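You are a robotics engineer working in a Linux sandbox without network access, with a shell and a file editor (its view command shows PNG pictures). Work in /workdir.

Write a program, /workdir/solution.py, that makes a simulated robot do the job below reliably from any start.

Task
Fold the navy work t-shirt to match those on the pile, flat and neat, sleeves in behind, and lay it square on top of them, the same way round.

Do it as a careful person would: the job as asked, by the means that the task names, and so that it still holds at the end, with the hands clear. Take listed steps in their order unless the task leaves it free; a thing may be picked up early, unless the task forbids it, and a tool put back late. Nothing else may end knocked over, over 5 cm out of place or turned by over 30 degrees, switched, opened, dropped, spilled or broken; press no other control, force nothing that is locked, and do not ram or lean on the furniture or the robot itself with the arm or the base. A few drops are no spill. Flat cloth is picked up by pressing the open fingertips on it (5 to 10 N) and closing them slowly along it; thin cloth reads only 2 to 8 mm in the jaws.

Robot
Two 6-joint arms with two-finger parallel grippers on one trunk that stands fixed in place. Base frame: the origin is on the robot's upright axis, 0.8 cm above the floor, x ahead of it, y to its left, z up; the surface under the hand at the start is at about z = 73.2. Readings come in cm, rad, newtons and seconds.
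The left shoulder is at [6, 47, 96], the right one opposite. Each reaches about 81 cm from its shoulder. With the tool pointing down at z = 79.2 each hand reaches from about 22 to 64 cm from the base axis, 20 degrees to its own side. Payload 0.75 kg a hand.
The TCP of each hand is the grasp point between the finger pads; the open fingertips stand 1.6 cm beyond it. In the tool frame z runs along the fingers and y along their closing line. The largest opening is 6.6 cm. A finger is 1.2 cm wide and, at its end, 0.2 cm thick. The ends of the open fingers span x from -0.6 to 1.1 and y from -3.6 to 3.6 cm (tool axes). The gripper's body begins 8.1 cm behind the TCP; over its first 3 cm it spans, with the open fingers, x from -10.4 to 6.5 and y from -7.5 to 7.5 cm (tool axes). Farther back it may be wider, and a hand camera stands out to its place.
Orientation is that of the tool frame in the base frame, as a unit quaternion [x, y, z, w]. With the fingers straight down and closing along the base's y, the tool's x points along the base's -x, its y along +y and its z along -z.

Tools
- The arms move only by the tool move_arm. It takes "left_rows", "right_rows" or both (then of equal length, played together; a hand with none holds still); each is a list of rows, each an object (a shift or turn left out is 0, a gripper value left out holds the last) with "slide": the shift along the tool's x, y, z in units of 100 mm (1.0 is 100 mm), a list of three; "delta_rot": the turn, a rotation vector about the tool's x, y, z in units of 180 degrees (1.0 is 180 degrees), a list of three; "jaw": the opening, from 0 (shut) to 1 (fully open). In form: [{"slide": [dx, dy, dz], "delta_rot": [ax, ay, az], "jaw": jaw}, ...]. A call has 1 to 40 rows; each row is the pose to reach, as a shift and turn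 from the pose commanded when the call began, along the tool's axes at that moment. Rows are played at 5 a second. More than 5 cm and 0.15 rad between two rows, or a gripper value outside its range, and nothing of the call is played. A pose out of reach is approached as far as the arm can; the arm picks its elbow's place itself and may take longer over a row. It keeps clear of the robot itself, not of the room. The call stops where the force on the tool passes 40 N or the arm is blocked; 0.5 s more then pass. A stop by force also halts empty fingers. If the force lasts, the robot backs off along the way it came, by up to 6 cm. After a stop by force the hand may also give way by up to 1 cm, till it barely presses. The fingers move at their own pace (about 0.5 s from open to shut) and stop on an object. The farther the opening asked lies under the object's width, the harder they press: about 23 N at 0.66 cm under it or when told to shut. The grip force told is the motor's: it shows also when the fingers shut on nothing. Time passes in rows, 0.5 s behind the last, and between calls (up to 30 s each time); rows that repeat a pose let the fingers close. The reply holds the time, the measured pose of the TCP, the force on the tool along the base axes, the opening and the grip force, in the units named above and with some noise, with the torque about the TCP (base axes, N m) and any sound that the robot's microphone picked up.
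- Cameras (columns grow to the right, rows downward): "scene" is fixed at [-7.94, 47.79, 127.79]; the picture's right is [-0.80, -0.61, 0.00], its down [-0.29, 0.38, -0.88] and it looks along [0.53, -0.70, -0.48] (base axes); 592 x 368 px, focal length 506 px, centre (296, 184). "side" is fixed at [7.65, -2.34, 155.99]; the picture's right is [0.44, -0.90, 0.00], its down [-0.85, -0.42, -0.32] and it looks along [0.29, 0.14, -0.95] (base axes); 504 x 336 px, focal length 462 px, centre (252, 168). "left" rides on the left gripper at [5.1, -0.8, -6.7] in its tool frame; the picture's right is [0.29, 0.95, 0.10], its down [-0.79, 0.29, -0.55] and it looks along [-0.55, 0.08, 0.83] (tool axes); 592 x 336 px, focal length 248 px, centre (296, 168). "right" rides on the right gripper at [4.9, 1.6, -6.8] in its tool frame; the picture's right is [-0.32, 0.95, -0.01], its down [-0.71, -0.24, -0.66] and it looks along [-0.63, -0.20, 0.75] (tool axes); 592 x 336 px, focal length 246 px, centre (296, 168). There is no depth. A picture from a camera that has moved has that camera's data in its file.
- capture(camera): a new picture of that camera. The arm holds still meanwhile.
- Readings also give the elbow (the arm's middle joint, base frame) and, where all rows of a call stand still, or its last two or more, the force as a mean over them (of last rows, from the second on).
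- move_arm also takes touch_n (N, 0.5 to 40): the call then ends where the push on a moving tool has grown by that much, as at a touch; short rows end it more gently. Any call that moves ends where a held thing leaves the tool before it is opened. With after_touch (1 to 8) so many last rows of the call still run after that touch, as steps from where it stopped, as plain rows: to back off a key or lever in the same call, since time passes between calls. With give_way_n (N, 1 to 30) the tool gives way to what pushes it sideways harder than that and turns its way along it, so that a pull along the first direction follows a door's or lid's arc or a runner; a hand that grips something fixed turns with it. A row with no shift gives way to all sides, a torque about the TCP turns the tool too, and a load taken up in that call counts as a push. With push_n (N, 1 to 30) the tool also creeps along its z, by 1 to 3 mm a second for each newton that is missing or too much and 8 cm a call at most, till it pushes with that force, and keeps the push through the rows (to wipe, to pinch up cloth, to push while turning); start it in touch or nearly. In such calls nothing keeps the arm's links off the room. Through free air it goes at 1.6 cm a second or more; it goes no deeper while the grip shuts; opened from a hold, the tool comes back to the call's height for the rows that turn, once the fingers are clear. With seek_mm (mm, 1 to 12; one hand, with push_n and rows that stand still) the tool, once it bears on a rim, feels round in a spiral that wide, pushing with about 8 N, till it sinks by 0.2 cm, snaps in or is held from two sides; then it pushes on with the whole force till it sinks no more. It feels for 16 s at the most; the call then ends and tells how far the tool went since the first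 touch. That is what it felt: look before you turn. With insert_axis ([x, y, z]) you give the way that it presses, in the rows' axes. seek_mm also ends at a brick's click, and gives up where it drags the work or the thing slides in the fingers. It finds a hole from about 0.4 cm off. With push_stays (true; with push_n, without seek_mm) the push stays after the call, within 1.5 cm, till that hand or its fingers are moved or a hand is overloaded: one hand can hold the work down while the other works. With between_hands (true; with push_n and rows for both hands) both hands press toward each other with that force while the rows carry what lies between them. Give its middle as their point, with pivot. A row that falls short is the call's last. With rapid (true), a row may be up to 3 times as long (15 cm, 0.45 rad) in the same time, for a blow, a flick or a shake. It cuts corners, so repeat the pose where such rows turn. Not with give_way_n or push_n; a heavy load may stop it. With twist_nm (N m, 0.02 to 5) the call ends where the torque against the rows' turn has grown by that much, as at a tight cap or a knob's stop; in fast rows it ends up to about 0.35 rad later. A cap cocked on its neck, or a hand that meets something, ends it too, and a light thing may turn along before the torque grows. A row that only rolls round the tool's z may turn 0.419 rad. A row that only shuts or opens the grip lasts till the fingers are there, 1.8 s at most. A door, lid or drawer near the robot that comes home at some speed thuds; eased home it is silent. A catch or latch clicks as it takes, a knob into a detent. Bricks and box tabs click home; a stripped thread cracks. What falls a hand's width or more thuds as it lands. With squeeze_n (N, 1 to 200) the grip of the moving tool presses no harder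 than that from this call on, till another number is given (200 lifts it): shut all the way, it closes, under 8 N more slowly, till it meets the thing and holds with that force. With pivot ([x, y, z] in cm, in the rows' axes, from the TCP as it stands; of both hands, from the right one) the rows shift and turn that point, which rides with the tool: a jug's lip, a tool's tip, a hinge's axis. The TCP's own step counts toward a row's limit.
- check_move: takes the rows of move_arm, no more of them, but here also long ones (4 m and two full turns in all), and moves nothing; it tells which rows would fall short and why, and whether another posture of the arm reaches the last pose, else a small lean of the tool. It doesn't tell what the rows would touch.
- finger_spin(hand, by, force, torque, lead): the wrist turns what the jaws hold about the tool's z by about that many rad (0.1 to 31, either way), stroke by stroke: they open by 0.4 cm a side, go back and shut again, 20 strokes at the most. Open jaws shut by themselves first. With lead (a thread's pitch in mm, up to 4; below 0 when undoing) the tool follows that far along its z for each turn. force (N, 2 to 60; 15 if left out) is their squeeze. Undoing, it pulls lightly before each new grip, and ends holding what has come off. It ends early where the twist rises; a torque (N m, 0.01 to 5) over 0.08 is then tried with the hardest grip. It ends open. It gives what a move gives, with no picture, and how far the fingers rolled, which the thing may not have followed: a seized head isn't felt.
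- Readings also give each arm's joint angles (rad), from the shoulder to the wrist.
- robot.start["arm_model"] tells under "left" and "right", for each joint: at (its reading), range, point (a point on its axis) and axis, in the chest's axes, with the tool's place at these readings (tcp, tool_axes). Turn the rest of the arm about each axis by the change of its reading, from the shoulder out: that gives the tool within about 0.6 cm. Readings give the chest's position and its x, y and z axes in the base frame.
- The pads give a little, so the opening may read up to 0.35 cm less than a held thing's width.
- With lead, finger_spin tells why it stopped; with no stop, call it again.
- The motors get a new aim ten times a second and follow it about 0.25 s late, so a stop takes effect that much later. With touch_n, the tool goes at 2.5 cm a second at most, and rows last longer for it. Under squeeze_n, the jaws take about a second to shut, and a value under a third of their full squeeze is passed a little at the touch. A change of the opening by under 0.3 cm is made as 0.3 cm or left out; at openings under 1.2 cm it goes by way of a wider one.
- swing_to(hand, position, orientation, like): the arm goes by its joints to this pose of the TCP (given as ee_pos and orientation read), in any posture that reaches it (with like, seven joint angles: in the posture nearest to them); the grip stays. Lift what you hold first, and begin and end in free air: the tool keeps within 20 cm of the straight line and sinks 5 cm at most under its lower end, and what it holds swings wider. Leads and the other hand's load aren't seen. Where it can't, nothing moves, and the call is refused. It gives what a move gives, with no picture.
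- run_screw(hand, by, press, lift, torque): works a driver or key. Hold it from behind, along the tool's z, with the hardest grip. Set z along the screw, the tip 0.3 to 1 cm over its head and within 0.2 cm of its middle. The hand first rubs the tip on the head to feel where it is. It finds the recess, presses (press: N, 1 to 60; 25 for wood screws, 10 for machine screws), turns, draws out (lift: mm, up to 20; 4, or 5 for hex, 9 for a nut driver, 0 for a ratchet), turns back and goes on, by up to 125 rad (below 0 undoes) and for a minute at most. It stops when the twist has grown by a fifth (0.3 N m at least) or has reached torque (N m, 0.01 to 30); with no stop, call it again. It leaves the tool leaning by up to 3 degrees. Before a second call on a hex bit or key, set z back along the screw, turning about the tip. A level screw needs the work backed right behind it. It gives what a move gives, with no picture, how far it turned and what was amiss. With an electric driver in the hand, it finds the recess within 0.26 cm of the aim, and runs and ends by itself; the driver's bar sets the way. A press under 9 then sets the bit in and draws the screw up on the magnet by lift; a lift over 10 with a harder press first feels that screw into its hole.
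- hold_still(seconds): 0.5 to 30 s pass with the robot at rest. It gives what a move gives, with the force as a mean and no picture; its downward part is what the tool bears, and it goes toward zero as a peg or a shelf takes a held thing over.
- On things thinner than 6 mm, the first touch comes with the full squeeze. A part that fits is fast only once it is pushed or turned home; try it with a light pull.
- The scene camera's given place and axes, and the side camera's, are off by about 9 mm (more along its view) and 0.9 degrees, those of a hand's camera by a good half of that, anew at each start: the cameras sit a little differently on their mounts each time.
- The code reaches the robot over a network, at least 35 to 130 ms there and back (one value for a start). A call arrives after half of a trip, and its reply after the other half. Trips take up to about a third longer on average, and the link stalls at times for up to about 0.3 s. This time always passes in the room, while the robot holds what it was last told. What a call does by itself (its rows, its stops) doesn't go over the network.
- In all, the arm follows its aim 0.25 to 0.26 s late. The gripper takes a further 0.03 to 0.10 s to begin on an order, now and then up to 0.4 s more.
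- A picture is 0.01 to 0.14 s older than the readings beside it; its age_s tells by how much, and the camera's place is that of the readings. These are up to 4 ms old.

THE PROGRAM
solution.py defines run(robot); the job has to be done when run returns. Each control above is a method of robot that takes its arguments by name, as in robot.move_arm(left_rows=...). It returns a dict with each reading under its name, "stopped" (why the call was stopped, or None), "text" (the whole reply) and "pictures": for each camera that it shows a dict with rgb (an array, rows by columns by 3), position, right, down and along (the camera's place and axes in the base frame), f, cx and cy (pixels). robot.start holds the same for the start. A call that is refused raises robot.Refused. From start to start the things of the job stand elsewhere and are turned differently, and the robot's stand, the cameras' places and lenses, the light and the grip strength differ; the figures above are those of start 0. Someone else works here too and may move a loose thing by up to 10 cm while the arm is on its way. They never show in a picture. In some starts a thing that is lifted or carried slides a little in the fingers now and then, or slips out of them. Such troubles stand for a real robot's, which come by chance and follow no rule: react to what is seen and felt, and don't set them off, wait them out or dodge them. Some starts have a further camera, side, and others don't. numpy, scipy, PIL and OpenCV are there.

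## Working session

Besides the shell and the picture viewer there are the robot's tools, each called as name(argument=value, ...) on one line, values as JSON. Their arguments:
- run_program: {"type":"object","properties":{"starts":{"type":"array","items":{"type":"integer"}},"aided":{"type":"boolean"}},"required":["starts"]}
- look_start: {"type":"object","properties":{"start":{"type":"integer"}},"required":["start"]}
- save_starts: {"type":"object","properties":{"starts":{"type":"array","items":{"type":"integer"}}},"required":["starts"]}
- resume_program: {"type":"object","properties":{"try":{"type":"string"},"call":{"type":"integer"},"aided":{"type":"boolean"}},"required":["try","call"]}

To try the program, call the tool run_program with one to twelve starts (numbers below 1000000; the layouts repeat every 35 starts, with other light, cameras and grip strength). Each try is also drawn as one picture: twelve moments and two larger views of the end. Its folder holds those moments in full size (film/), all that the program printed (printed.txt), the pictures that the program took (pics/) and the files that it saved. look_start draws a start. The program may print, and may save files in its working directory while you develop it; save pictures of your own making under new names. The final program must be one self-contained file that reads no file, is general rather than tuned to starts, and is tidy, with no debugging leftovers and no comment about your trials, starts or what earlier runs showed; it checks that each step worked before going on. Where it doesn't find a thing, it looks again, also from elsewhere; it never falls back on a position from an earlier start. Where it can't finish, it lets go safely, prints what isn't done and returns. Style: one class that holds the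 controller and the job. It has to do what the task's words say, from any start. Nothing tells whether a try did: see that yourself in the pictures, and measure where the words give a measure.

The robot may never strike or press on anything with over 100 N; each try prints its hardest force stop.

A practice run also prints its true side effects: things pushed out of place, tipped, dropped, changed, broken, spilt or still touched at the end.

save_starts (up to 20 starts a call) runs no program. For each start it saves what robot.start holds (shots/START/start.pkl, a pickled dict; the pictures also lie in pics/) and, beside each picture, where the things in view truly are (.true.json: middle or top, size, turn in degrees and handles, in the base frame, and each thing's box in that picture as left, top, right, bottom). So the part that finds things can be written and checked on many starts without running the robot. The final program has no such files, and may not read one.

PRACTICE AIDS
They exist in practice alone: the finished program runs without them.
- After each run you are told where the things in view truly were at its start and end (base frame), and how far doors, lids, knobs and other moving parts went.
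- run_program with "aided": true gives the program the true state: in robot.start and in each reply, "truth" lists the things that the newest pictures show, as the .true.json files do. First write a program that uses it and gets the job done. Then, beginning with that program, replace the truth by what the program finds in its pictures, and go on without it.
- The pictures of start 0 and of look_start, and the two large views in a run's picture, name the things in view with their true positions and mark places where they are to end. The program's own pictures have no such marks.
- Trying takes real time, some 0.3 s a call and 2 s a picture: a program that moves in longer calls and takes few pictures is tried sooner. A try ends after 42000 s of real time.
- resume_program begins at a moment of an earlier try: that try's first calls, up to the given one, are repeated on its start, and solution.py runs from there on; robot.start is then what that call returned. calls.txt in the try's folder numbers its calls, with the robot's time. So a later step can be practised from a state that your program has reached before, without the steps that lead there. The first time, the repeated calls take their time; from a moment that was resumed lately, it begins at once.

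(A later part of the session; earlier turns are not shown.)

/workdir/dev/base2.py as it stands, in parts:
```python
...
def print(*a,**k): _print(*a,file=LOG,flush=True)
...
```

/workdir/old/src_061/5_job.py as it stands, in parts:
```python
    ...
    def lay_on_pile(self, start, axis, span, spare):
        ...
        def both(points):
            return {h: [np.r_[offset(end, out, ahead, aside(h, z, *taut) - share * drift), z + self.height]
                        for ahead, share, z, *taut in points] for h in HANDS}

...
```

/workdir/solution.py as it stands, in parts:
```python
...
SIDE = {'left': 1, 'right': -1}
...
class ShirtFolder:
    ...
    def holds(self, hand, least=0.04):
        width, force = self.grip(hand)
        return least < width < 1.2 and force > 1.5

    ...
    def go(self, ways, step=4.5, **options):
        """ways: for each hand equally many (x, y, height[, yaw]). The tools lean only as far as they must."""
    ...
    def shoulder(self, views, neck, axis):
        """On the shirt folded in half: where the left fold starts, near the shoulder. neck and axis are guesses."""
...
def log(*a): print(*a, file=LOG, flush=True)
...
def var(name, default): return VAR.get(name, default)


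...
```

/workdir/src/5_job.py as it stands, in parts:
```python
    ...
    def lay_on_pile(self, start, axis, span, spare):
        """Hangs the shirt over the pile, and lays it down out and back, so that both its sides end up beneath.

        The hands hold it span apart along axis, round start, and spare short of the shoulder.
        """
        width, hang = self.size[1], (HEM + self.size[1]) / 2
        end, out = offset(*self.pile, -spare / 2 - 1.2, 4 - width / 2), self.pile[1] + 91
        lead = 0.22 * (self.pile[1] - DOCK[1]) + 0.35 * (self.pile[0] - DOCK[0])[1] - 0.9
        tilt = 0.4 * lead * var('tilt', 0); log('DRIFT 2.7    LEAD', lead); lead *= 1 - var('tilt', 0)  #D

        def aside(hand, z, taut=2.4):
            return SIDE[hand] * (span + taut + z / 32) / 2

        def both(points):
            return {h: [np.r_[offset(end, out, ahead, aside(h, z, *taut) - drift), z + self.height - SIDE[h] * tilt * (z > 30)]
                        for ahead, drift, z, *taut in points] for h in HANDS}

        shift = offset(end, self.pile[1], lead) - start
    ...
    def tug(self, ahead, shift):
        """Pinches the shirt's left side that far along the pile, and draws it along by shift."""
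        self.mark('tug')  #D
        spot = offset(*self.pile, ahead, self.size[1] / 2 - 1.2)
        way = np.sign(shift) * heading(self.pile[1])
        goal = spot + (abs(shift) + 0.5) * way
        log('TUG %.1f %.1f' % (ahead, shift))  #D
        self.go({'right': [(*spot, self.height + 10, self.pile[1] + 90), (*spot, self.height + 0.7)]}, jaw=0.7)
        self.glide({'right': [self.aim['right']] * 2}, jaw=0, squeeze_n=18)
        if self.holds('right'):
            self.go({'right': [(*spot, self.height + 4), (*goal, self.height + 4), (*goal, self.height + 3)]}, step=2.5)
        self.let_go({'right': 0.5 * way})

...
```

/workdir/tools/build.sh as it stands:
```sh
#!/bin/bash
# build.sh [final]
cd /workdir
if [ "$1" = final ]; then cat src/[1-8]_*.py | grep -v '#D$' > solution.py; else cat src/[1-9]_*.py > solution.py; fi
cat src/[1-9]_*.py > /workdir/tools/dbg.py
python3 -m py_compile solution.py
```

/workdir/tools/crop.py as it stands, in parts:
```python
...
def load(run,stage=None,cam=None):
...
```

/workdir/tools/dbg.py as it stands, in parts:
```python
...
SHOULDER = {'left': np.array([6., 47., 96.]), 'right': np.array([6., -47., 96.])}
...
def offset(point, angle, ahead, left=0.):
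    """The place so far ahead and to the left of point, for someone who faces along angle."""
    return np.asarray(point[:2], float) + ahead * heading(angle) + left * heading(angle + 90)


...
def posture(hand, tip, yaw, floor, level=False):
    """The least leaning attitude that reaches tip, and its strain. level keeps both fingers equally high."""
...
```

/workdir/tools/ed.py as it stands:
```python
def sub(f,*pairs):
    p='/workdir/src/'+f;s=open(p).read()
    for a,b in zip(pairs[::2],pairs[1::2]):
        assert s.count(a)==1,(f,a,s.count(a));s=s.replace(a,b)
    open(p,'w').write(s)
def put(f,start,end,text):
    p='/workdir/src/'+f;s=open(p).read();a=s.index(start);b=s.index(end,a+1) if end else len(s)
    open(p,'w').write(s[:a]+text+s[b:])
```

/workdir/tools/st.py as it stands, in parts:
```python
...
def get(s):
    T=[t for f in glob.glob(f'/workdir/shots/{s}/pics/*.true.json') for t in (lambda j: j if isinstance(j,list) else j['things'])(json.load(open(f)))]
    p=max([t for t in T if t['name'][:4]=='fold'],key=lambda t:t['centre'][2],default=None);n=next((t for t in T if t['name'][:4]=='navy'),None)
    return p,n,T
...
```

```bash
cd /workdir && sed -n 150,162p runs/062_start348/log.txt | cut -c1-200; python3 - <<'E'
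import sys
sys.path.insert(0,'/workdir/tools')
from dbg import *
for r in (60,62,63,64,65,66,67):
  o=[]
  for z in (4,7,10,12.5,14,16):
    p=np.r_[offset(SHOULDER['right'],23,r),74+z]
    a,b=posture('right',p,45.,74)
    o.append('%3.0f/%.1f'%(np.degrees(np.arccos(-a[2,2])),b))
  print(r,o)
E
tail -5 runs/062_start348/calls.txt | cut -c1-200; grep -n "^16[0-2]\b" runs/062_start348/calls.txt | cut -c1-400
```

```text
[ 2573 t=192.5 #144] | l [ 31.7 -17.3 5.9] e=[ 0.1 0.7 -1.2] ln=32 F=[0 1 1] w=0.34/33 | r [ 49.4 -36.1 6.4] e=[-0.3 -0.3 -1.2] ln=0 F=[5 2 0] w=0.53/30
[ 2639 t=194.9 #149] | l [ 31.1 -17.2 12.2] e=[ 0.2 0.6 -2.9] ln=34 F=[ 4 -9 0] w=2.94/0 | r [ 48.3 -37.4 13.7] e=[-0.7 -0.1 -1.8] ln=0 F=[ 0 1 -2] w=2.94/0
[ 2644 t=199.3 #150] | l [30.1 29.8 29.3] e=[ 0.1 -0.2 -0.7] ln=0 F=[ 1 -2 1] w=2.94/0 | r [ 48.9 -37.4 24.1] e=[-0.2 0. -1.9] ln=0 F=[ 0 0 -2] w=2.94/0
=== pat t=199.3 real=2644 #150
[ 2764 t=208.0 #151] | r [ 51.7 -10.3 10.8] e=[-11.4 11.5 -2.8] ln=14 F=[ 0 0 -2] w=6.6/0
[ 2814 t=211.8 #152] | r [ 62.7 -22.1 10.5] e=[-0.4 -0.3 -3. ] ln=14 F=[ 5 2 -1] w=6.6/0
=== check t=211.8 real=2814 #152
[ 2819 t=213.9 #153] | r [ 39.8 -21.1 30.4] e=[ 0.2 -0.2 -1.6] ln=10 F=[ 2 1 -2] w=6.6/0
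[ 2821 t=215.3 #155] | r [ 45.4 -30.7 30.7] e=[ 0.1 0.1 -1.3] ln=5 F=[6 1 1] w=6.6/0
inspect beyond 2.7 ends -19.6 15.3 fit 0.79 angle 3.1 [-0.17  0.56]
truth centre=[48.6,-21.0,79.6] corners=[[70.2,-24.0,80.0],[46.1,0.6,79.5],[28.7,-18.6,80.1],[49.4,-43.2,81.2]] top_z=81.8 own_corners=[[55.7,-26.7,78.8],[54.9,-35.9,78.7],[58.2,-26.4,79.3],[46.7,-27.9
=== tug t=215.3 real=2823 #158
TUG 10.9 2.1
60 ['  4/0.0', '  4/0.0', '  6/0.0', '  6/0.0', '  8/0.0', '  8/0.0']
62 ['  8/0.0', ' 10/0.0', ' 10/0.0', ' 12/0.0', ' 12/0.0', ' 14/0.0']
63 [' 12/0.0', ' 12/0.0', ' 14/0.0', ' 14/0.0', ' 16/0.0', ' 16/0.0']
64 [' 14/0.0', ' 14/0.0', ' 16/0.0', ' 16/0.0', ' 18/0.0', ' 18/0.0']
65 [' 16/0.0', ' 18/0.0', ' 18/0.0', ' 20/0.0', ' 20/0.0', ' 22/0.0']
66 [' 20/0.0', ' 20/0.0', ' 22/0.0', ' 22/0.0', ' 22/0.0', ' 24/0.0']
67 [' 22/0.0', ' 22/0.0', ' 24/0.0', ' 24/0.0', ' 26/0.0', ' 26/0.0']
174 255.6 s move_arm
175 255.7 s capture
176 257.6 s move_arm
177 257.6 s capture
178 257.6 s capture
160:160 224.5 s move_arm
161:161 226.7 s move_arm
162:162 226.8 s capture
```

```bash
cd /workdir && for f in runs/05[4-9]_start*/log.txt runs/06*_start*/log.txt; do grep -A4 "^TUG [0-9]" $f | grep "^\[" | head -12 | awk -v f=$f '{printf "%s %s\n", substr(f,6,12), $0}' | sed 's/\[ *[0-9]* t=[0-9.]* #[0-9]*\]//' ; done | awk 'NR%4==2 || NR%4==0' | cut -c1-110 | tail -60
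```

```text
057_start321  | r [ 67.5 -23.1 4.6] e=[-0.1 0.9 0.4] ln=18 F=[1 2 8] w=0.52/17
057_start321  | r [ 68.1 -25.5 11.1] e=[-0.8 0. -3.4] ln=24 F=[ 0 0 -2] w=2.99/0
057_start322  | r [ 67.2 -21.7 4.5] e=[-0.2 0.6 -0.1] ln=20 F=[-7 -1 6] w=0.19/17
057_start322  | r [ 68.4 -23.9 11.8] e=[-0.6 0.1 -3. ] ln=26 F=[9 3 0] w=2.99/0
057_start324  | r [ 65.6 -19.3 4.9] e=[-0.2 1. 0.7] ln=18 F=[-8 -2 11] w=0.0/17
057_start324  | r [ 66.1 -20.6 5.1] e=[ 0.1 -0.2 0.8] ln=18 F=[-10 -6 16] w=4.51/0
057_start324  | r [ 67.2 -22. 5.3] e=[-0.9 0.5 -1.2] ln=22 F=[-8 -2 2] w=0.23/19
057_start325  | r [ 65.7 -22.2 4.8] e=[-0.3 0.4 0.4] ln=16 F=[-9 -4 12] w=4.6/0
057_start325  | r [ 66.5 -23.7 5.6] e=[-0.7 0.2 -1.1] ln=18 F=[-5 0 1] w=0.35/18
057_start331  | r [ 64.3 -21.8 4.6] e=[-0.1 0.2 0.4] ln=12 F=[-11 -5 12] w=4.6/0
057_start331  | r [ 64.5 -22.5 4.6] e=[-1.1 1. -1.9] ln=16 F=[5 4 3] w=0.35/19
061_start281  | r [ 66.7 -20.5 5. ] e=[-0.1 -0.2 0.6] ln=20 F=[-8 -4 12] w=4.59/0
061_start281  | r [ 67.2 -20.8 4.7] e=[-1.1 1. -2. ] ln=24 F=[6 5 3] w=0.19/17
061_start304  | r [ 63.5 -20.8 4.9] e=[-0.1 0.3 0.7] ln=12 F=[-3 -1 14] w=4.61/1
061_start304  | r [ 64.1 -22. 5.1] e=[-0.8 0.8 -1.4] ln=14 F=[1 3 2] w=0.66/21
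061_start313  | r [ 67. -20.4 5.4] e=[ 0.3 -0.3 1.2] ln=20 F=[-11 -5 17] w=4.66/0
061_start313  | r [ 67.6 -20.9 5.4] e=[-0.7 0.7 -1.2] ln=24 F=[2 2 3] w=0.18/16
061_start316  | r [ 66. -19.2 4.6] e=[ 0.1 -0.3 0.2] ln=20 F=[ 1 -1 11] w=4.59/0
061_start316  | r [ 65.5 -19.5 9.2] e=[-0.7 -0.2 -3.2] ln=22 F=[ 4 1 -2] w=3.0/0
061_start316  | r [ 66.1 -18.8 4.4] e=[-0.2 0.6 0. ] ln=20 F=[-4 -1 9] w=0.18/15
061_start316  | r [ 67.9 -21.4 11.8] e=[-0.8 0.2 -2.9] ln=28 F=[10 4 0] w=3.0/0
061_start348  | r [ 64.5 -18.5 5.3] e=[0.1 0.7 1. ] ln=16 F=[-6 -2 12] w=0.19/17
061_start348  | r [ 66.3 -21.7 11.8] e=[-0.5 0. -2.8] ln=24 F=[8 4 0] w=2.98/0
062_start348  | r [ 65.9 -20.7 5.2] e=[-0.2 0.9 0.9] ln=18 F=[ 0 2 13] w=0.0/3
```

```bash
cd /workdir && echo '{}' > src/var.json && python3 - <<'E'
import sys
sys.path.insert(0,'tools')
from ed import *
sub('5_job.py',"        tilt = 0.4 * lead * var('tilt', 0); log('DRIFT 2.7    LEAD', lead); lead *= 1 - var('tilt', 0)  #D\n","        log('LEAD', lead)  #D\n",
 "z + self.height - SIDE[h] * tilt * (z > 30)]","z + self.height]",
 """        if self.holds('right'):
            self.go({'right': [(*spot, self.height + 4), (*goal, self.height + 4), (*goal, self.height + 3)]}, step=2.5)
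""","""        self.go({'right': [(*spot, self.height + 4), (*goal, self.height + 4), (*goal, self.height + 3)]}, step=2.5)
""",
 """        The hands hold it span apart along axis, round start, and spare short of the shoulder.
""","""        The hands hold it span apart along axis, round start, and spare short of the shoulder. They lead a little
        toward the collar, against the drag of the sleeve, which is the stronger the more of it lands on the table.
""" if False else """        The hands hold it span apart along axis, round start, and spare short of the shoulder.
        On their way they lead a little toward the collar, since the hanging cloth trails toward the hem.
""")
E
tools/build.sh final && awk 'length>120' solution.py | wc -l; grep -n "var(\|log(\|#D\|spy\|truth\|self.mark\|self.dots\|self.show\|self.keep\|self.rep(" solution.py; wc -l solution.py; python3 -m pyflakes solution.py 2>/dev/null; cat tools/mk.sh
```

```text
0
442:        grey = np.log(self.flatten(view, np.float32(view['rgb']).mean(2), 3) + 12)
1024 solution.py
#!/bin/bash
cd /workdir; for s in "$@"; do echo $s; done | xargs -P2 -I{} sh -c 'python3 tools/mock.py {} > /tmp/m{}.txt 2>&1'; for s in "$@"; do echo -n "# $s "; awk '{k=$1 $2 $3; if(!(k in seen)) print; seen[k]=1}' /tmp/m$s.txt | cut -c1-${W:-330} | tail -6; done
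```

run_program(starts=[400,401,402,403,404,405,406,407,408,409,410,411])

```text
start 400: the program ran to its end; ended at 242 s after 144 calls; force stops 0; side effects: none; picture: runs/063_start400/film.png
truly, at the start (base frame, cm): navy work t-shirt middle [44.0, 1.8, 76.1], its own corners (two of the hem, then the upper outer ends) [[30.9, -12.8, 74.5], [29.1, 16.8, 74.8], [51.2, 25.0, 74.8], [46.3, -17.1, 76.8]], the middle of its top edge [57.3, 5.4, 75.2], 32% lying open; folded work t-shirt middle [52.2, -41.1, 77.3], turned -93.0 degrees; folded work t-shirt middle [52.7, -42.3, 75.3], turned -95.0 degrees
truly, at the end (base frame, cm): navy work t-shirt middle [50.2, -39.3, 79.4], its own corners (two of the hem, then the upper outer ends) [[61.1, -37.1, 79.7], [62.7, -44.6, 78.5], [56.0, -39.4, 80.3], [57.5, -45.2, 78.4]], the middle of its top edge [68.6, -40.1, 78.5], 29% lying open; folded work t-shirt middle [52.0, -39.2, 77.3], turned -95.0 degrees; folded work t-shirt middle [53.3, -40.6, 75.3], turned -95.0 degrees

start 401: the program ran to its end; ended at 260 s after 156 calls; force stops 0; side effects: none; picture: runs/063_start401/film.png
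truly, at the start (base frame, cm): navy work t-shirt middle [41.8, 6.7, 76.2], its own corners (two of the hem, then the upper outer ends) [[31.0, -9.8, 74.6], [24.8, 19.2, 74.9], [45.4, 30.7, 74.9], [46.9, -11.7, 76.9]], the middle of its top edge [54.3, 12.2, 75.3], 32% lying open; folded work t-shirt middle [40.6, -34.7, 77.4], turned -85.0 degrees; folded work t-shirt middle [41.1, -34.8, 75.3], turned -87.0 degrees
truly, at the end (base frame, cm): navy work t-shirt middle [36.9, -33.3, 79.6], its own corners (two of the hem, then the upper outer ends) [[44.6, -33.8, 79.9], [49.4, -34.7, 78.8], [47.3, -30.9, 79.4], [44.2, -40.6, 78.8]], the middle of its top edge [56.0, -31.8, 78.5], 28% lying open; folded work t-shirt middle [39.5, -33.0, 77.4], turned -87.0 degrees; folded work t-shirt middle [40.0, -33.6, 75.3], turned -89.0 degrees; punch comb middle [47.3, 72.1, 78.0], turned -91.0 degrees

start 402: the program ran to its end; ended at 214 s after 137 calls; force stops 0; side effects: none; picture: runs/063_start402/film.png
truly, at the start (base frame, cm): navy work t-shirt middle [47.4, 21.2, 74.9], its own corners (two of the hem, then the upper outer ends) [[34.6, 6.3, 73.4], [32.1, 35.9, 73.7], [54.0, 44.6, 73.7], [50.1, 2.4, 75.6]], the middle of its top edge [60.5, 25.1, 74.1], 32% lying open
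truly, at the end (base frame, cm): navy work t-shirt middle [52.2, -29.9, 78.3], its own corners (two of the hem, then the upper outer ends) [[60.7, -29.8, 78.2], [64.2, -35.5, 77.7], [59.2, -24.6, 78.6], [60.4, -35.5, 77.2]], the middle of its top edge [71.8, -28.9, 77.3], 30% lying open; folded work t-shirt middle [54.0, -29.8, 76.2], turned -89.0 degrees; folded work t-shirt middle [54.9, -31.4, 74.1], turned -92.0 degrees

start 403: the program ran to its end; ended at 244 s after 148 calls; force stops 0; side effects: none; picture: runs/063_start403/film.png
truly, at the start (base frame, cm): navy work t-shirt middle [40.7, 5.9, 75.8], its own corners (two of the hem, then the upper outer ends) [[26.6, -7.8, 74.3], [26.7, 21.9, 74.5], [49.3, 28.6, 74.5], [41.7, -13.1, 76.5]], the middle of its top edge [54.1, 8.6, 74.9], 32% lying open
truly, at the end (base frame, cm): navy work t-shirt middle [46.0, -42.5, 79.2], its own corners (two of the hem, then the upper outer ends) [[56.6, -40.2, 78.1], [59.8, -44.0, 78.2], [52.3, -37.2, 79.4], [52.7, -46.1, 78.1]], the middle of its top edge [64.3, -41.6, 78.2], 28% lying open; folded work t-shirt middle [48.1, -43.2, 77.0], turned -90.0 degrees; folded work t-shirt middle [49.0, -43.7, 75.0], turned -90.0 degrees; punch comb middle [54.5, 66.2, 77.6], turned -93.0 degrees

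start 404: the program ran to its end; ended at 25 s after 32 calls; force stops 0; side effects: none; picture: runs/063_start404/film.png
truly, at the start (base frame, cm): navy work t-shirt middle [37.5, 18.7, 75.6], its own corners (two of the hem, then the upper outer ends) [[33.6, -0.6, 74.0], [17.0, 24.0, 74.3], [31.9, 42.3, 74.3], [49.1, 3.5, 76.3]], the middle of its top edge [47.1, 28.5, 74.7], 32% lying open; folded work t-shirt middle [69.3, -16.8, 76.8], turned -59.0 degrees; folded work t-shirt middle [70.3, -17.5, 74.8], turned -62.0 degrees
truly, at the end (base frame, cm): navy work t-shirt middle [37.5, 18.7, 75.6], its own corners (two of the hem, then the upper outer ends) [[33.6, -0.6, 74.0], [17.0, 24.0, 74.3], [31.9, 42.3, 74.3], [49.1, 3.5, 76.3]], the middle of its top edge [47.1, 28.5, 74.7], 32% lying open
The shirt is not neatly folded on the pile: the table stands so far askew that the hands cannot lay the shirt out on it.

start 405: the program ran to its end; ended at 219 s after 136 calls; force stops 0; side effects: none; picture: runs/063_start405/film.png
truly, at the start (base frame, cm): navy work t-shirt middle [48.2, 4.3, 75.0], its own corners (two of the hem, then the upper outer ends) [[35.4, -10.6, 73.5], [32.9, 19.0, 73.7], [54.9, 27.7, 73.7], [50.9, -14.5, 75.7]], the middle of its top edge [61.3, 8.2, 74.1], 32% lying open
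truly, at the end (base frame, cm): navy work t-shirt middle [56.5, -35.4, 78.3], its own corners (two of the hem, then the upper outer ends) [[69.4, -35.8, 77.7], [67.6, -42.4, 77.4], [62.8, -35.5, 79.0], [62.3, -42.4, 77.3]], the middle of its top edge [74.1, -40.6, 77.4], 29% lying open; folded work t-shirt middle [56.5, -35.3, 76.2], turned -108.0 degrees; folded work t-shirt middle [57.0, -35.5, 74.2], turned -109.0 degrees

start 406: the program ran to its end; ended at 248 s after 143 calls; force stops 0; side effects: none; picture: runs/063_start406/film.png
truly, at the start (base frame, cm): navy work t-shirt middle [36.2, -8.9, 76.2], its own corners (two of the hem, then the upper outer ends) [[23.5, -23.9, 74.6], [20.9, 5.7, 74.9], [42.7, 14.4, 74.9], [39.0, -27.8, 76.9]], the middle of its top edge [49.3, -5.0, 75.3], 32% lying open; folded work t-shirt middle [50.0, -52.7, 77.4], turned -96.0 degrees; folded work t-shirt middle [50.4, -54.1, 75.3], turned -99.0 degrees
truly, at the end (base frame, cm): navy work t-shirt middle [48.1, -54.8, 79.5], its own corners (two of the hem, then the upper outer ends) [[55.6, -55.5, 79.1], [61.6, -61.4, 79.0], [57.9, -55.6, 79.0], [51.7, -62.0, 78.4]], the middle of its top edge [67.5, -55.8, 78.5], 29% lying open; folded work t-shirt middle [49.6, -54.8, 77.4], turned -98.0 degrees; punch comb middle [49.0, 58.1, 78.0], turned -91.0 degrees; folded work t-shirt middle [50.6, -56.3, 75.3], turned -99.0 degrees; punch comb middle [49.1, 62.9, 78.1], turned -91.0 degrees

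start 407: the program ran to its end; ended at 120 s after 98 calls; force stops 0; side effects: none; picture: runs/063_start407/film.png
truly, at the start (base frame, cm): navy work t-shirt middle [41.8, 15.9, 76.5], its own corners (two of the hem, then the upper outer ends) [[32.9, -1.6, 75.0], [23.5, 26.5, 75.2], [42.7, 40.2, 75.2], [48.9, -1.8, 77.2]], the middle of its top edge [53.7, 22.8, 75.6], 32% lying open; folded work t-shirt middle [47.2, -30.8, 77.7], turned -94.0 degrees; folded work t-shirt middle [47.6, -32.0, 75.7], turned -96.0 degrees
truly, at the end (base frame, cm): navy work t-shirt middle [50.9, 1.4, 75.8], its own corners (two of the hem, then the upper outer ends) [[50.2, -16.3, 75.0], [34.1, 17.5, 74.9], [37.4, 24.7, 79.0], [48.2, -16.1, 77.3]], the middle of its top edge [32.5, -4.2, 75.0], 44% lying open; folded work t-shirt middle [47.2, -30.3, 77.7], turned -94.0 degrees; folded work t-shirt middle [47.6, -31.8, 75.7], turned -95.0 degrees
The shirt is not neatly folded on the pile: the corner of the fold is not in sight.

start 408: the program ran to its end; ended at 230 s after 147 calls; force stops 0; side effects: none; picture: runs/063_start408/film.png
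truly, at the start (base frame, cm): navy work t-shirt middle [44.5, -7.0, 75.4], its own corners (two of the hem, then the upper outer ends) [[29.7, -19.9, 73.8], [31.4, 9.7, 74.1], [54.3, 15.2, 74.1], [44.5, -26.0, 76.1]], the middle of its top edge [58.1, -5.0, 74.5], 32% lying open; folded work t-shirt middle [46.6, -46.5, 76.6], turned -108.0 degrees; folded work t-shirt middle [46.7, -47.2, 74.5], turned -111.0 degrees
truly, at the end (base frame, cm): navy work t-shirt middle [44.3, -44.4, 78.8], its own corners (two of the hem, then the upper outer ends) [[56.5, -46.3, 77.9], [54.8, -53.4, 77.8], [53.2, -44.5, 79.4], [47.9, -52.4, 77.6]], the middle of its top edge [61.0, -51.6, 77.7], 28% lying open; folded work t-shirt middle [45.1, -46.4, 76.6], turned -106.0 degrees; folded work t-shirt middle [46.1, -47.8, 74.5], turned -107.0 degrees

start 409: the program ran to its end; ended at 230 s after 136 calls; force stops 0; side effects: none; picture: runs/063_start409/film.png
truly, at the start (base frame, cm): navy work t-shirt middle [49.0, 5.7, 74.9], its own corners (two of the hem, then the upper outer ends) [[32.1, -4.3, 73.4], [39.3, 24.5, 73.7], [62.8, 25.7, 73.7], [45.5, -13.0, 75.6]], the middle of its top edge [62.7, 5.1, 74.1], 32% lying open
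truly, at the end (base frame, cm): navy work t-shirt middle [48.3, -49.4, 78.3], its own corners (two of the hem, then the upper outer ends) [[61.0, -47.3, 77.4], [59.8, -55.0, 77.3], [56.0, -48.7, 78.1], [54.7, -55.4, 77.4]], the middle of its top edge [66.4, -53.4, 77.3], 29% lying open; folded work t-shirt middle [48.2, -49.1, 76.2], turned -99.0 degrees; folded work t-shirt middle [49.4, -50.6, 74.1], turned -100.0 degrees

start 410: the program ran to its end; ended at 238 s after 146 calls; force stops 0; side effects: none; picture: runs/063_start410/film.png
truly, at the start (base frame, cm): navy work t-shirt middle [41.9, 9.7, 75.8], its own corners (two of the hem, then the upper outer ends) [[30.7, -6.5, 74.2], [25.1, 22.6, 74.5], [46.0, 33.6, 74.5], [46.5, -8.8, 76.5]], the middle of its top edge [54.6, 14.9, 74.9], 31% lying open; folded work t-shirt middle [48.1, -34.4, 77.0], turned -81.0 degrees; folded work t-shirt middle [48.5, -34.9, 75.0], turned -83.0 degrees
truly, at the end (base frame, cm): navy work t-shirt middle [47.9, -36.9, 79.2], its own corners (two of the hem, then the upper outer ends) [[58.6, -34.2, 78.1], [60.9, -38.9, 78.2], [55.2, -35.3, 80.3], [56.3, -41.7, 78.1]], the middle of its top edge [65.7, -32.6, 78.2], 29% lying open; folded work t-shirt middle [48.8, -36.3, 77.0], turned -80.0 degrees; folded work t-shirt middle [49.6, -36.6, 75.0], turned -83.0 degrees

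start 411: the program ran to its end; ended at 241 s after 147 calls; force stops 0; side effects: none; picture: runs/063_start411/film.png
truly, at the start (base frame, cm): navy work t-shirt middle [38.3, 3.0, 74.8], its own corners (two of the hem, then the upper outer ends) [[27.3, -13.3, 73.2], [21.4, 15.8, 73.5], [42.1, 27.0, 73.5], [43.2, -15.4, 75.5]], the middle of its top edge [50.9, 8.4, 73.9], 32% lying open; folded work t-shirt middle [41.8, -41.3, 76.0], turned -89.0 degrees; folded work t-shirt middle [42.4, -42.1, 74.0], turned -92.0 degrees
truly, at the end (base frame, cm): navy work t-shirt middle [41.1, -41.1, 78.3], its own corners (two of the hem, then the upper outer ends) [[54.1, -37.5, 77.2], [53.4, -44.9, 77.2], [48.3, -40.1, 78.1], [48.8, -44.6, 77.3]], the middle of its top edge [58.6, -40.2, 77.2], 28% lying open; folded work t-shirt middle [42.0, -40.4, 76.0], turned -88.0 degrees; folded work t-shirt middle [42.6, -40.7, 74.0], turned -91.0 degrees; punch comb middle [44.8, 62.8, 76.6], turned -90.0 degrees
```

View /workdir/runs/063_start407/film.png

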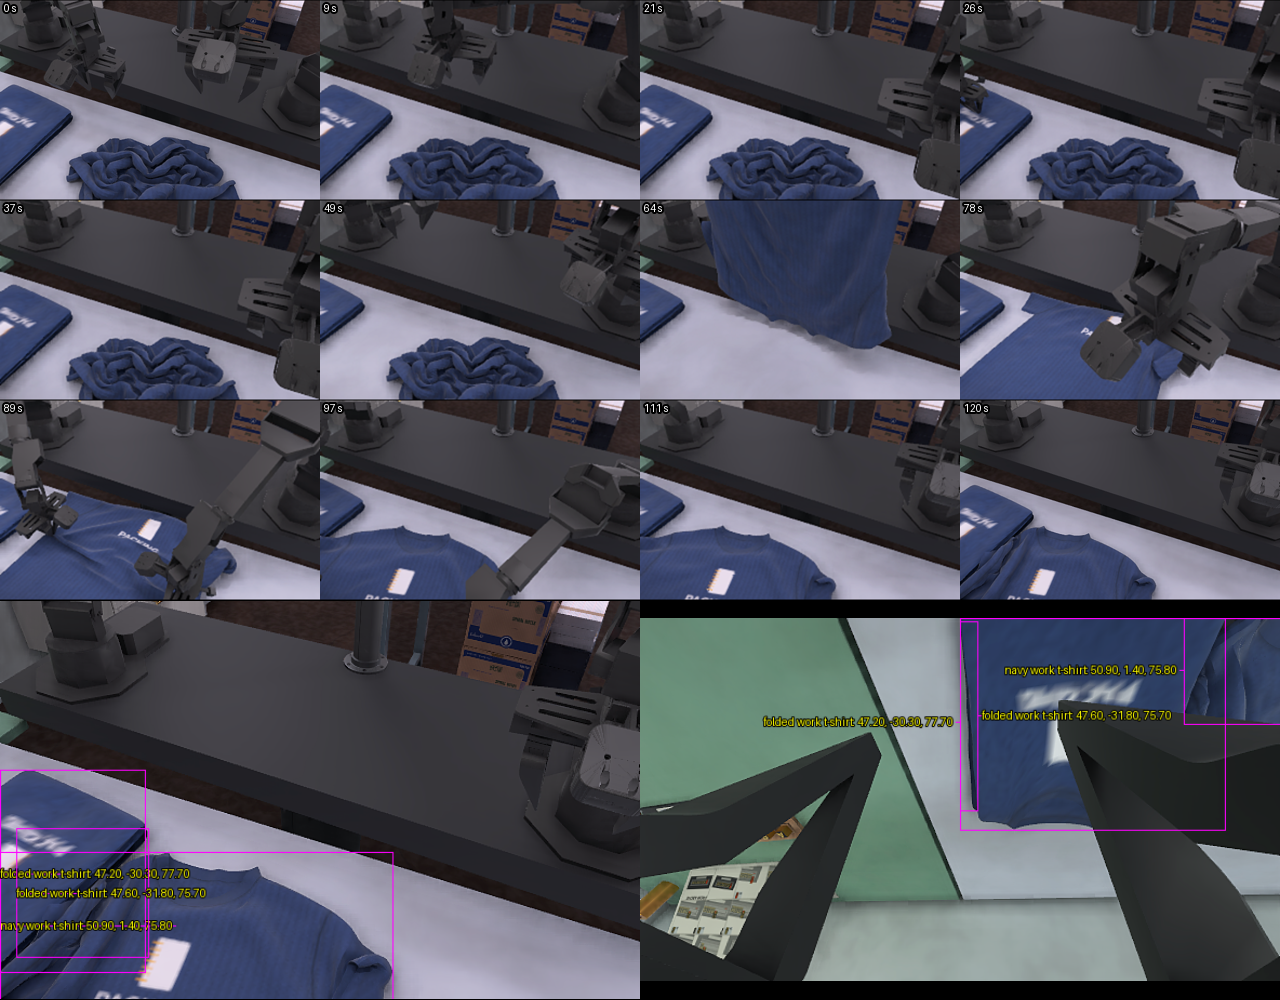

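View /workdir/runs/063_start404/film.png

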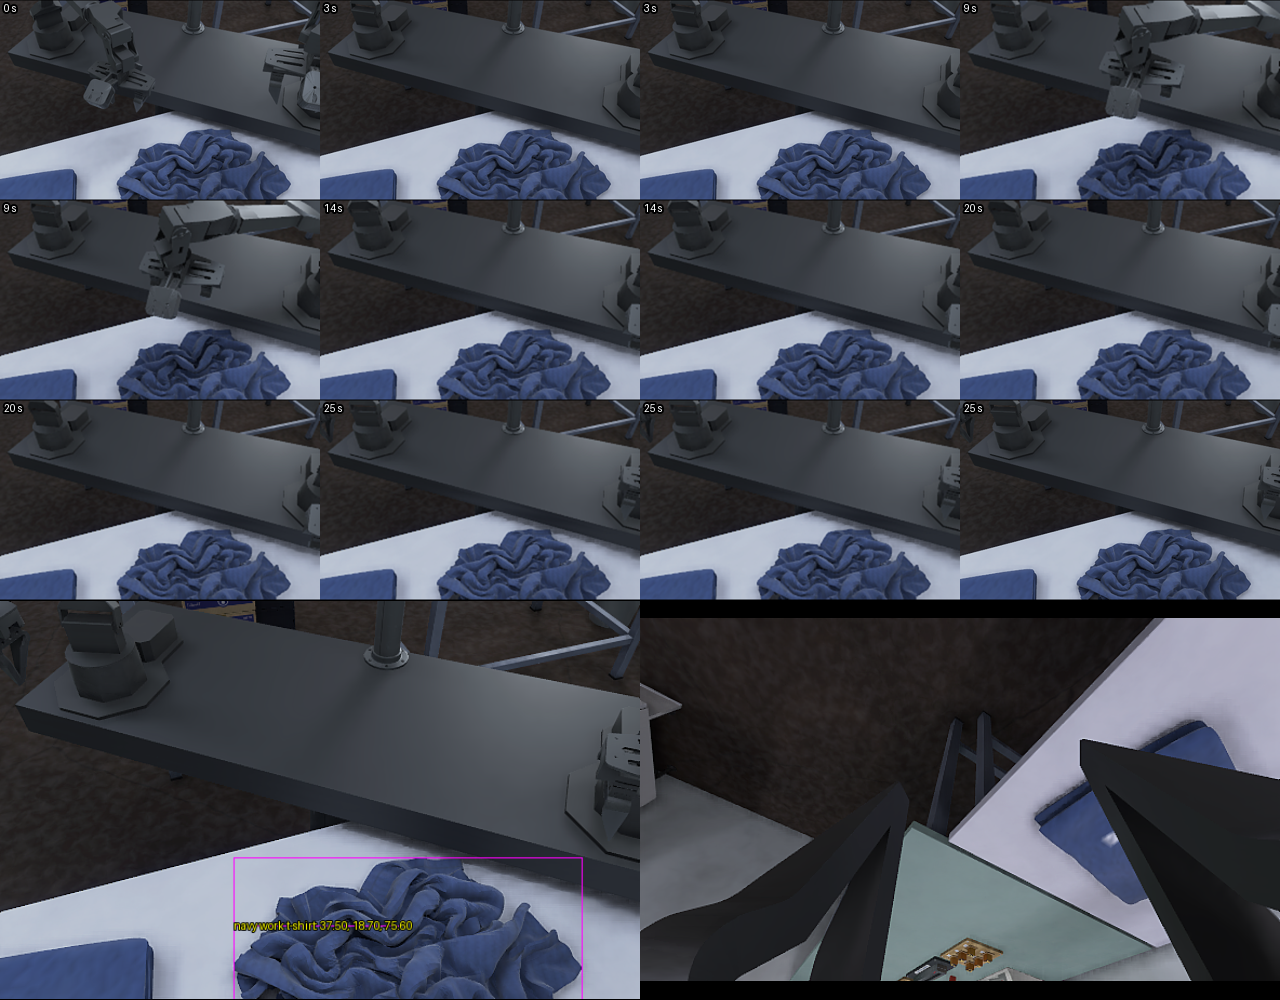

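```bash
cd /workdir; cp solution.py old/final_063.py; cp -r src old/src_063; ls runs/063_start407/pics | grep png | tr '\n' ' '; ls runs/063_start407/film; tail -50 runs/063_start407/calls.txt | tr '\n' ';'
```

```text
000_left.png 000_right.png 000_scene.png 000_side.png 002_left.png 004_right.png 005_scene.png 006_side.png 008_left.png 010_left.png 012_left.png 015_left.png 017_left.png 019_left.png 021_right.png 024_right.png 026_right.png 028_right.png 030_right.png 033_right.png 056_right.png 058_left.png 059_right.png 062_left.png 063_right.png 065_left.png 066_right.png 080_left.png 081_right.png 083_left.png 084_right.png 086_left.png 087_right.png 099_left.png 100_right.png 103_left.png 104_right.png 106_left.png 107_right.png 115_right.png 00_0s.png
01_9s.png
02_21s.png
03_26s.png
04_37s.png
05_49s.png
06_64s.png
07_78s.png
08_89s.png
09_97s.png
10_111s.png
11_120s.png
49 44.8 s capture;50 47.5 s move_arm;51 47.6 s capture;52 47.7 s capture;53 49.0 s move_arm;54 49.1 s capture;55 49.1 s capture;56 51.1 s move_arm;57 51.1 s capture;58 51.2 s capture;59 52.2 s move_arm;60 53.3 s move_arm;61 54.1 s move_arm;62 57.3 s move_arm;63 58.5 s move_arm;64 63.7 s move_arm;65 71.6 s move_arm;66 74.3 s move_arm;67 78.1 s move_arm;68 78.1 s capture;69 78.2 s capture;70 80.0 s move_arm;71 80.1 s capture;72 80.1 s capture;73 82.2 s move_arm;74 82.3 s capture;75 82.4 s capture;76 83.3 s move_arm;77 84.5 s move_arm;78 87.8 s move_arm;79 88.9 s move_arm;80 92.5 s move_arm;81 97.0 s move_arm;82 98.7 s move_arm;83 101.5 s move_arm;84 101.5 s capture;85 101.6 s capture;86 103.0 s move_arm;87 103.0 s capture;88 103.1 s capture;89 104.7 s move_arm;90 104.7 s capture;91 104.8 s capture;92 107.1 s move_arm;93 111.1 s move_arm;94 113.8 s move_arm;95 115.6 s move_arm;96 117.9 s move_arm;97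 118.0 s capture;98 120.0 s move_arm;
```

```bash
cd /workdir && python3 - <<'E'
import cv2,numpy as np
d='runs/063_start407/pics/'
N=['080_left','081_right','083_left','084_right','099_left','100_right','103_left','106_left']
I=[cv2.resize(cv2.imread(d+n+'.png'),(592,336)) for n in N]
for i,n in zip(I,N): cv2.putText(i,n,(5,20),0,0.7,(0,0,255),2)
cv2.imwrite('view/a.png',np.vstack([np.hstack(I[i:i+2]) for i in range(0,8,2)]))
E
```

```text
(no output)
```

View /workdir/view/a.png

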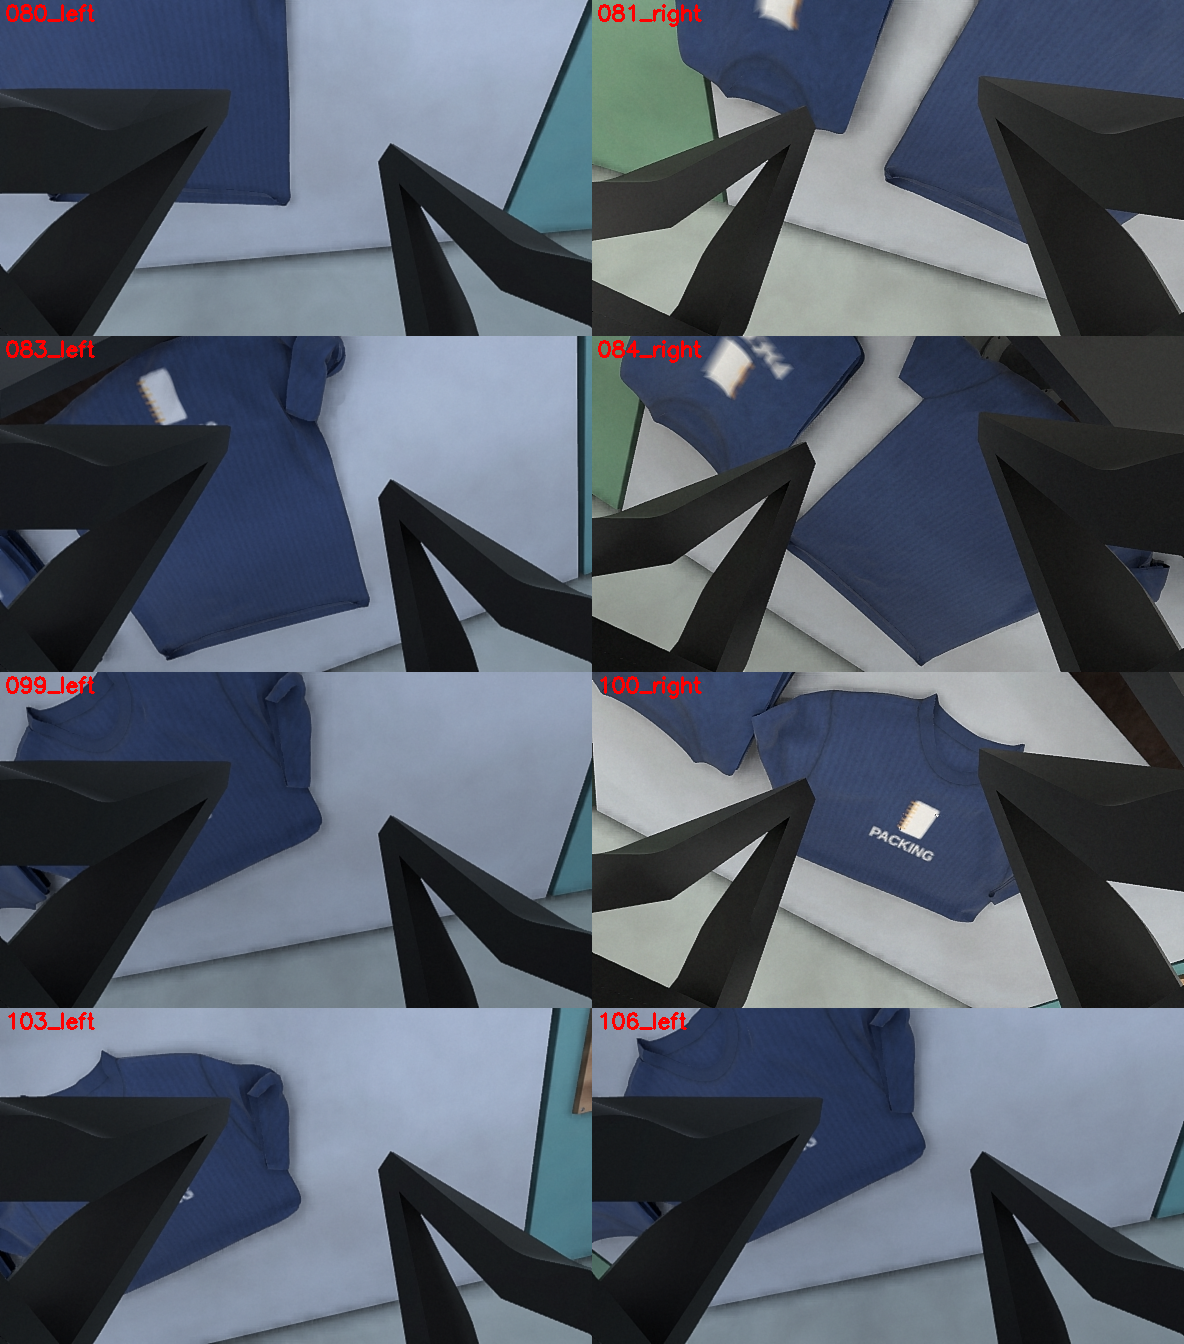

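```bash
cd /workdir; ls shots | wc -l; ls tools; cat tools/off.py
```

```text
--
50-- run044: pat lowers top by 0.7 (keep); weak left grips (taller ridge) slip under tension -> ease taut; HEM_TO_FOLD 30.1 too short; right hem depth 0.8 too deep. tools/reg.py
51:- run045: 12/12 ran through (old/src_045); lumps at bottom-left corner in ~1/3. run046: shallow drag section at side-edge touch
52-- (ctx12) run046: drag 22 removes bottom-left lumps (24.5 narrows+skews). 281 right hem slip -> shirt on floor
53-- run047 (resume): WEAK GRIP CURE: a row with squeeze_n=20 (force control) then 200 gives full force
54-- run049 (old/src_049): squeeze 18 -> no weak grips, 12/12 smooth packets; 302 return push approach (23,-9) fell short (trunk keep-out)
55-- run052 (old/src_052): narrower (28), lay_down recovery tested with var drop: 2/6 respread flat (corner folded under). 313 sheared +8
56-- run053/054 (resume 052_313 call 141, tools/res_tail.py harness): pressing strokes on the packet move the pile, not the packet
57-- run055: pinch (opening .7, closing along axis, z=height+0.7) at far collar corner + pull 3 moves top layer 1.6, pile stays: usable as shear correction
198
ba.py
ba2.py
bl.py
build.sh
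cm.py
crop.py
dbg.py
drag.py
ed.py
edges.py
geo.py
h.py
half.py
hemd.py
jaw.py
last.sh
lg.sh
mk.sh
mock.py
mock_extra.py
mont.py
near.py
off.py
pk.py
probe.py
raw.py
reg.py
res.py
res_tail.py
ret.py
side.py
slips.py
st.py
sum.sh
tips.py
tru.py
tv.py
v.py
z.py
zoom.py
import sys,glob,pickle,numpy as np,cv2
sys.path.insert(0,'/workdir/tools')
import dbg;from dbg import *
from crop import load
def job(view,out='/tmp/off_'):
    J=Debug.__new__(Debug);J.__dict__.update(view['me']);J.out=out;J.nshow=0;J.im=None;J.show=lambda *a:None;J.dots=lambda *a,**k:None;return J
def draw(J): del J.show,J.dots
```

save_starts(starts=[404,407])

```text
shots/404: start.pkl, pics/000_scene.true.json, pics/000_right.true.json, pics/000_left.true.json, pics/000_side.true.json
shots/407: start.pkl, pics/000_scene.true.json, pics/000_right.true.json, pics/000_left.true.json, pics/000_side.true.json
```

```bash
cd /workdir && cat tools/st.py; python3 - <<'E'
import json,glob,numpy as np
rows=[]
for d in sorted(glob.glob('shots/*'),key=lambda d:int(d.split('/')[1])):
    T={}
    for f in glob.glob(d+'/pics/*.true.json'):
        j=json.load(open(f))
        for t in (j if isinstance(j,list) else j.get('things',j)):
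            T.setdefault(t['name'],[]).append(t)
    s=int(d.split('/')[1])
    n=T.get('navy work t-shirt',[None])[0];p=T.get('folded work t-shirt',[None])[0]
    if not n: continue
    oc=np.array(n['own_corners']);a=np.degrees(np.arctan2(*(oc[1]-oc[0])[1::-1]))-90
    rows.append(s)
    if abs(a)>24 or (p and abs(p['yaw']+90)>24): print(s,s%35,'hem ang %.0f'%a,oc[:2,:2].tolist(),p and (p['centre'][:2],p['yaw']),[k for k in T if 'shirt' not in k])
print(len(rows))
E
```

```text
# st.py [starts]: pile and shirt poses of saved starts
import sys,glob,json,os,numpy as np
def get(s):
    T=[t for f in glob.glob(f'/workdir/shots/{s}/pics/*.true.json') for t in (lambda j: j if isinstance(j,list) else j['things'])(json.load(open(f)))]
    p=max([t for t in T if t['name'][:4]=='fold'],key=lambda t:t['centre'][2],default=None);n=next((t for t in T if t['name'][:4]=='navy'),None)
    return p,n,T
if __name__=='__main__':
  for s in sys.argv[1:] or sorted(os.listdir('/workdir/shots'),key=int):
    p,n,T=get(s)
    print(s,int(s)%35,p and (p['centre'][:2],p['yaw']+90),n and [c[:2] for c in n['own_corners'][:2]])
9 9 hem ang 24 [[34.5, -5.5], [22.4, 21.6]] ([52.0, -32.7], -82.0) []
12 12 hem ang 17 [[37.0, -11.6], [28.3, 16.7]] ([51.3, -41.2], -65.0) []
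14 14 hem ang -64 [[19.4, -17.1], [46.0, -4.0]] ([11.1, -58.8], -131.0) []
24 24 hem ang -59 [[19.7, -25.6], [45.1, -10.4]] ([1.0, -66.7], -143.0) []
49 14 hem ang -64 [[19.4, -17.1], [46.0, -4.0]] ([11.1, -58.8], -131.0) []
54 19 hem ang 34 [[33.6, -0.6], [17.0, 24.0]] ([69.3, -16.8], -59.0) []
59 24 hem ang -59 [[19.7, -25.6], [45.1, -10.4]] ([1.0, -66.6], -143.0) []
89 19 hem ang 34 [[33.6, -0.6], [17.0, 24.0]] ([69.3, -16.8], -59.0) []
119 14 hem ang -64 [[19.4, -17.1], [46.0, -4.0]] ([11.1, -58.8], -131.0) []
219 9 hem ang 24 [[34.5, -5.5], [22.4, 21.6]] ([52.0, -32.7], -82.0) ['punch comb']
222 12 hem ang 17 [[37.0, -11.6], [28.3, 16.7]] ([51.3, -41.2], -65.0) []
229 19 hem ang 34 [[33.6, -0.6], [17.0, 24.0]] None []
254 9 hem ang 24 [[34.5, -5.5], [22.4, 21.6]] ([52.0, -32.7], -82.0) []
257 12 hem ang 17 [[37.0, -11.6], [28.3, 16.7]] ([51.3, -41.2], -65.0) []
259 14 hem ang -64 [[19.4, -17.1], [46.0, -4.0]] ([11.2, -59.3], -131.0) []
269 24 hem ang -59 [[19.7, -25.6], [45.1, -10.4]] ([1.0, -66.8], -143.0) []
289 9 hem ang 24 [[34.5, -5.5], [22.4, 21.6]] None []
292 12 hem ang 17 [[32.4, -17.0], [23.7, 11.4]] ([46.7, -46.5], -65.0) []
294 14 hem ang -64 [[19.4, -17.1], [46.0, -4.0]] ([11.1, -58.6], -131.0) []
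299 19 hem ang 34 [[33.6, -0.6], [17.0, 24.0]] ([69.3, -16.8], -59.0) []
324 9 hem ang 24 [[34.5, -5.5], [22.4, 21.6]] ([52.0, -32.7], -82.0) []
327 12 hem ang 17 [[37.0, -11.6], [28.3, 16.7]] ([51.3, -41.2], -65.0) []
329 14 hem ang -64 [[19.4, -17.1], [46.0, -4.0]] ([11.1, -59.0], -131.0) []
334 19 hem ang 34 [[33.6, -0.6], [17.0, 24.0]] ([69.3, -16.8], -59.0) []
404 19 hem ang 34 [[33.6, -0.6], [17.0, 24.0]] ([69.3, -16.8], -59.0) []
200
```

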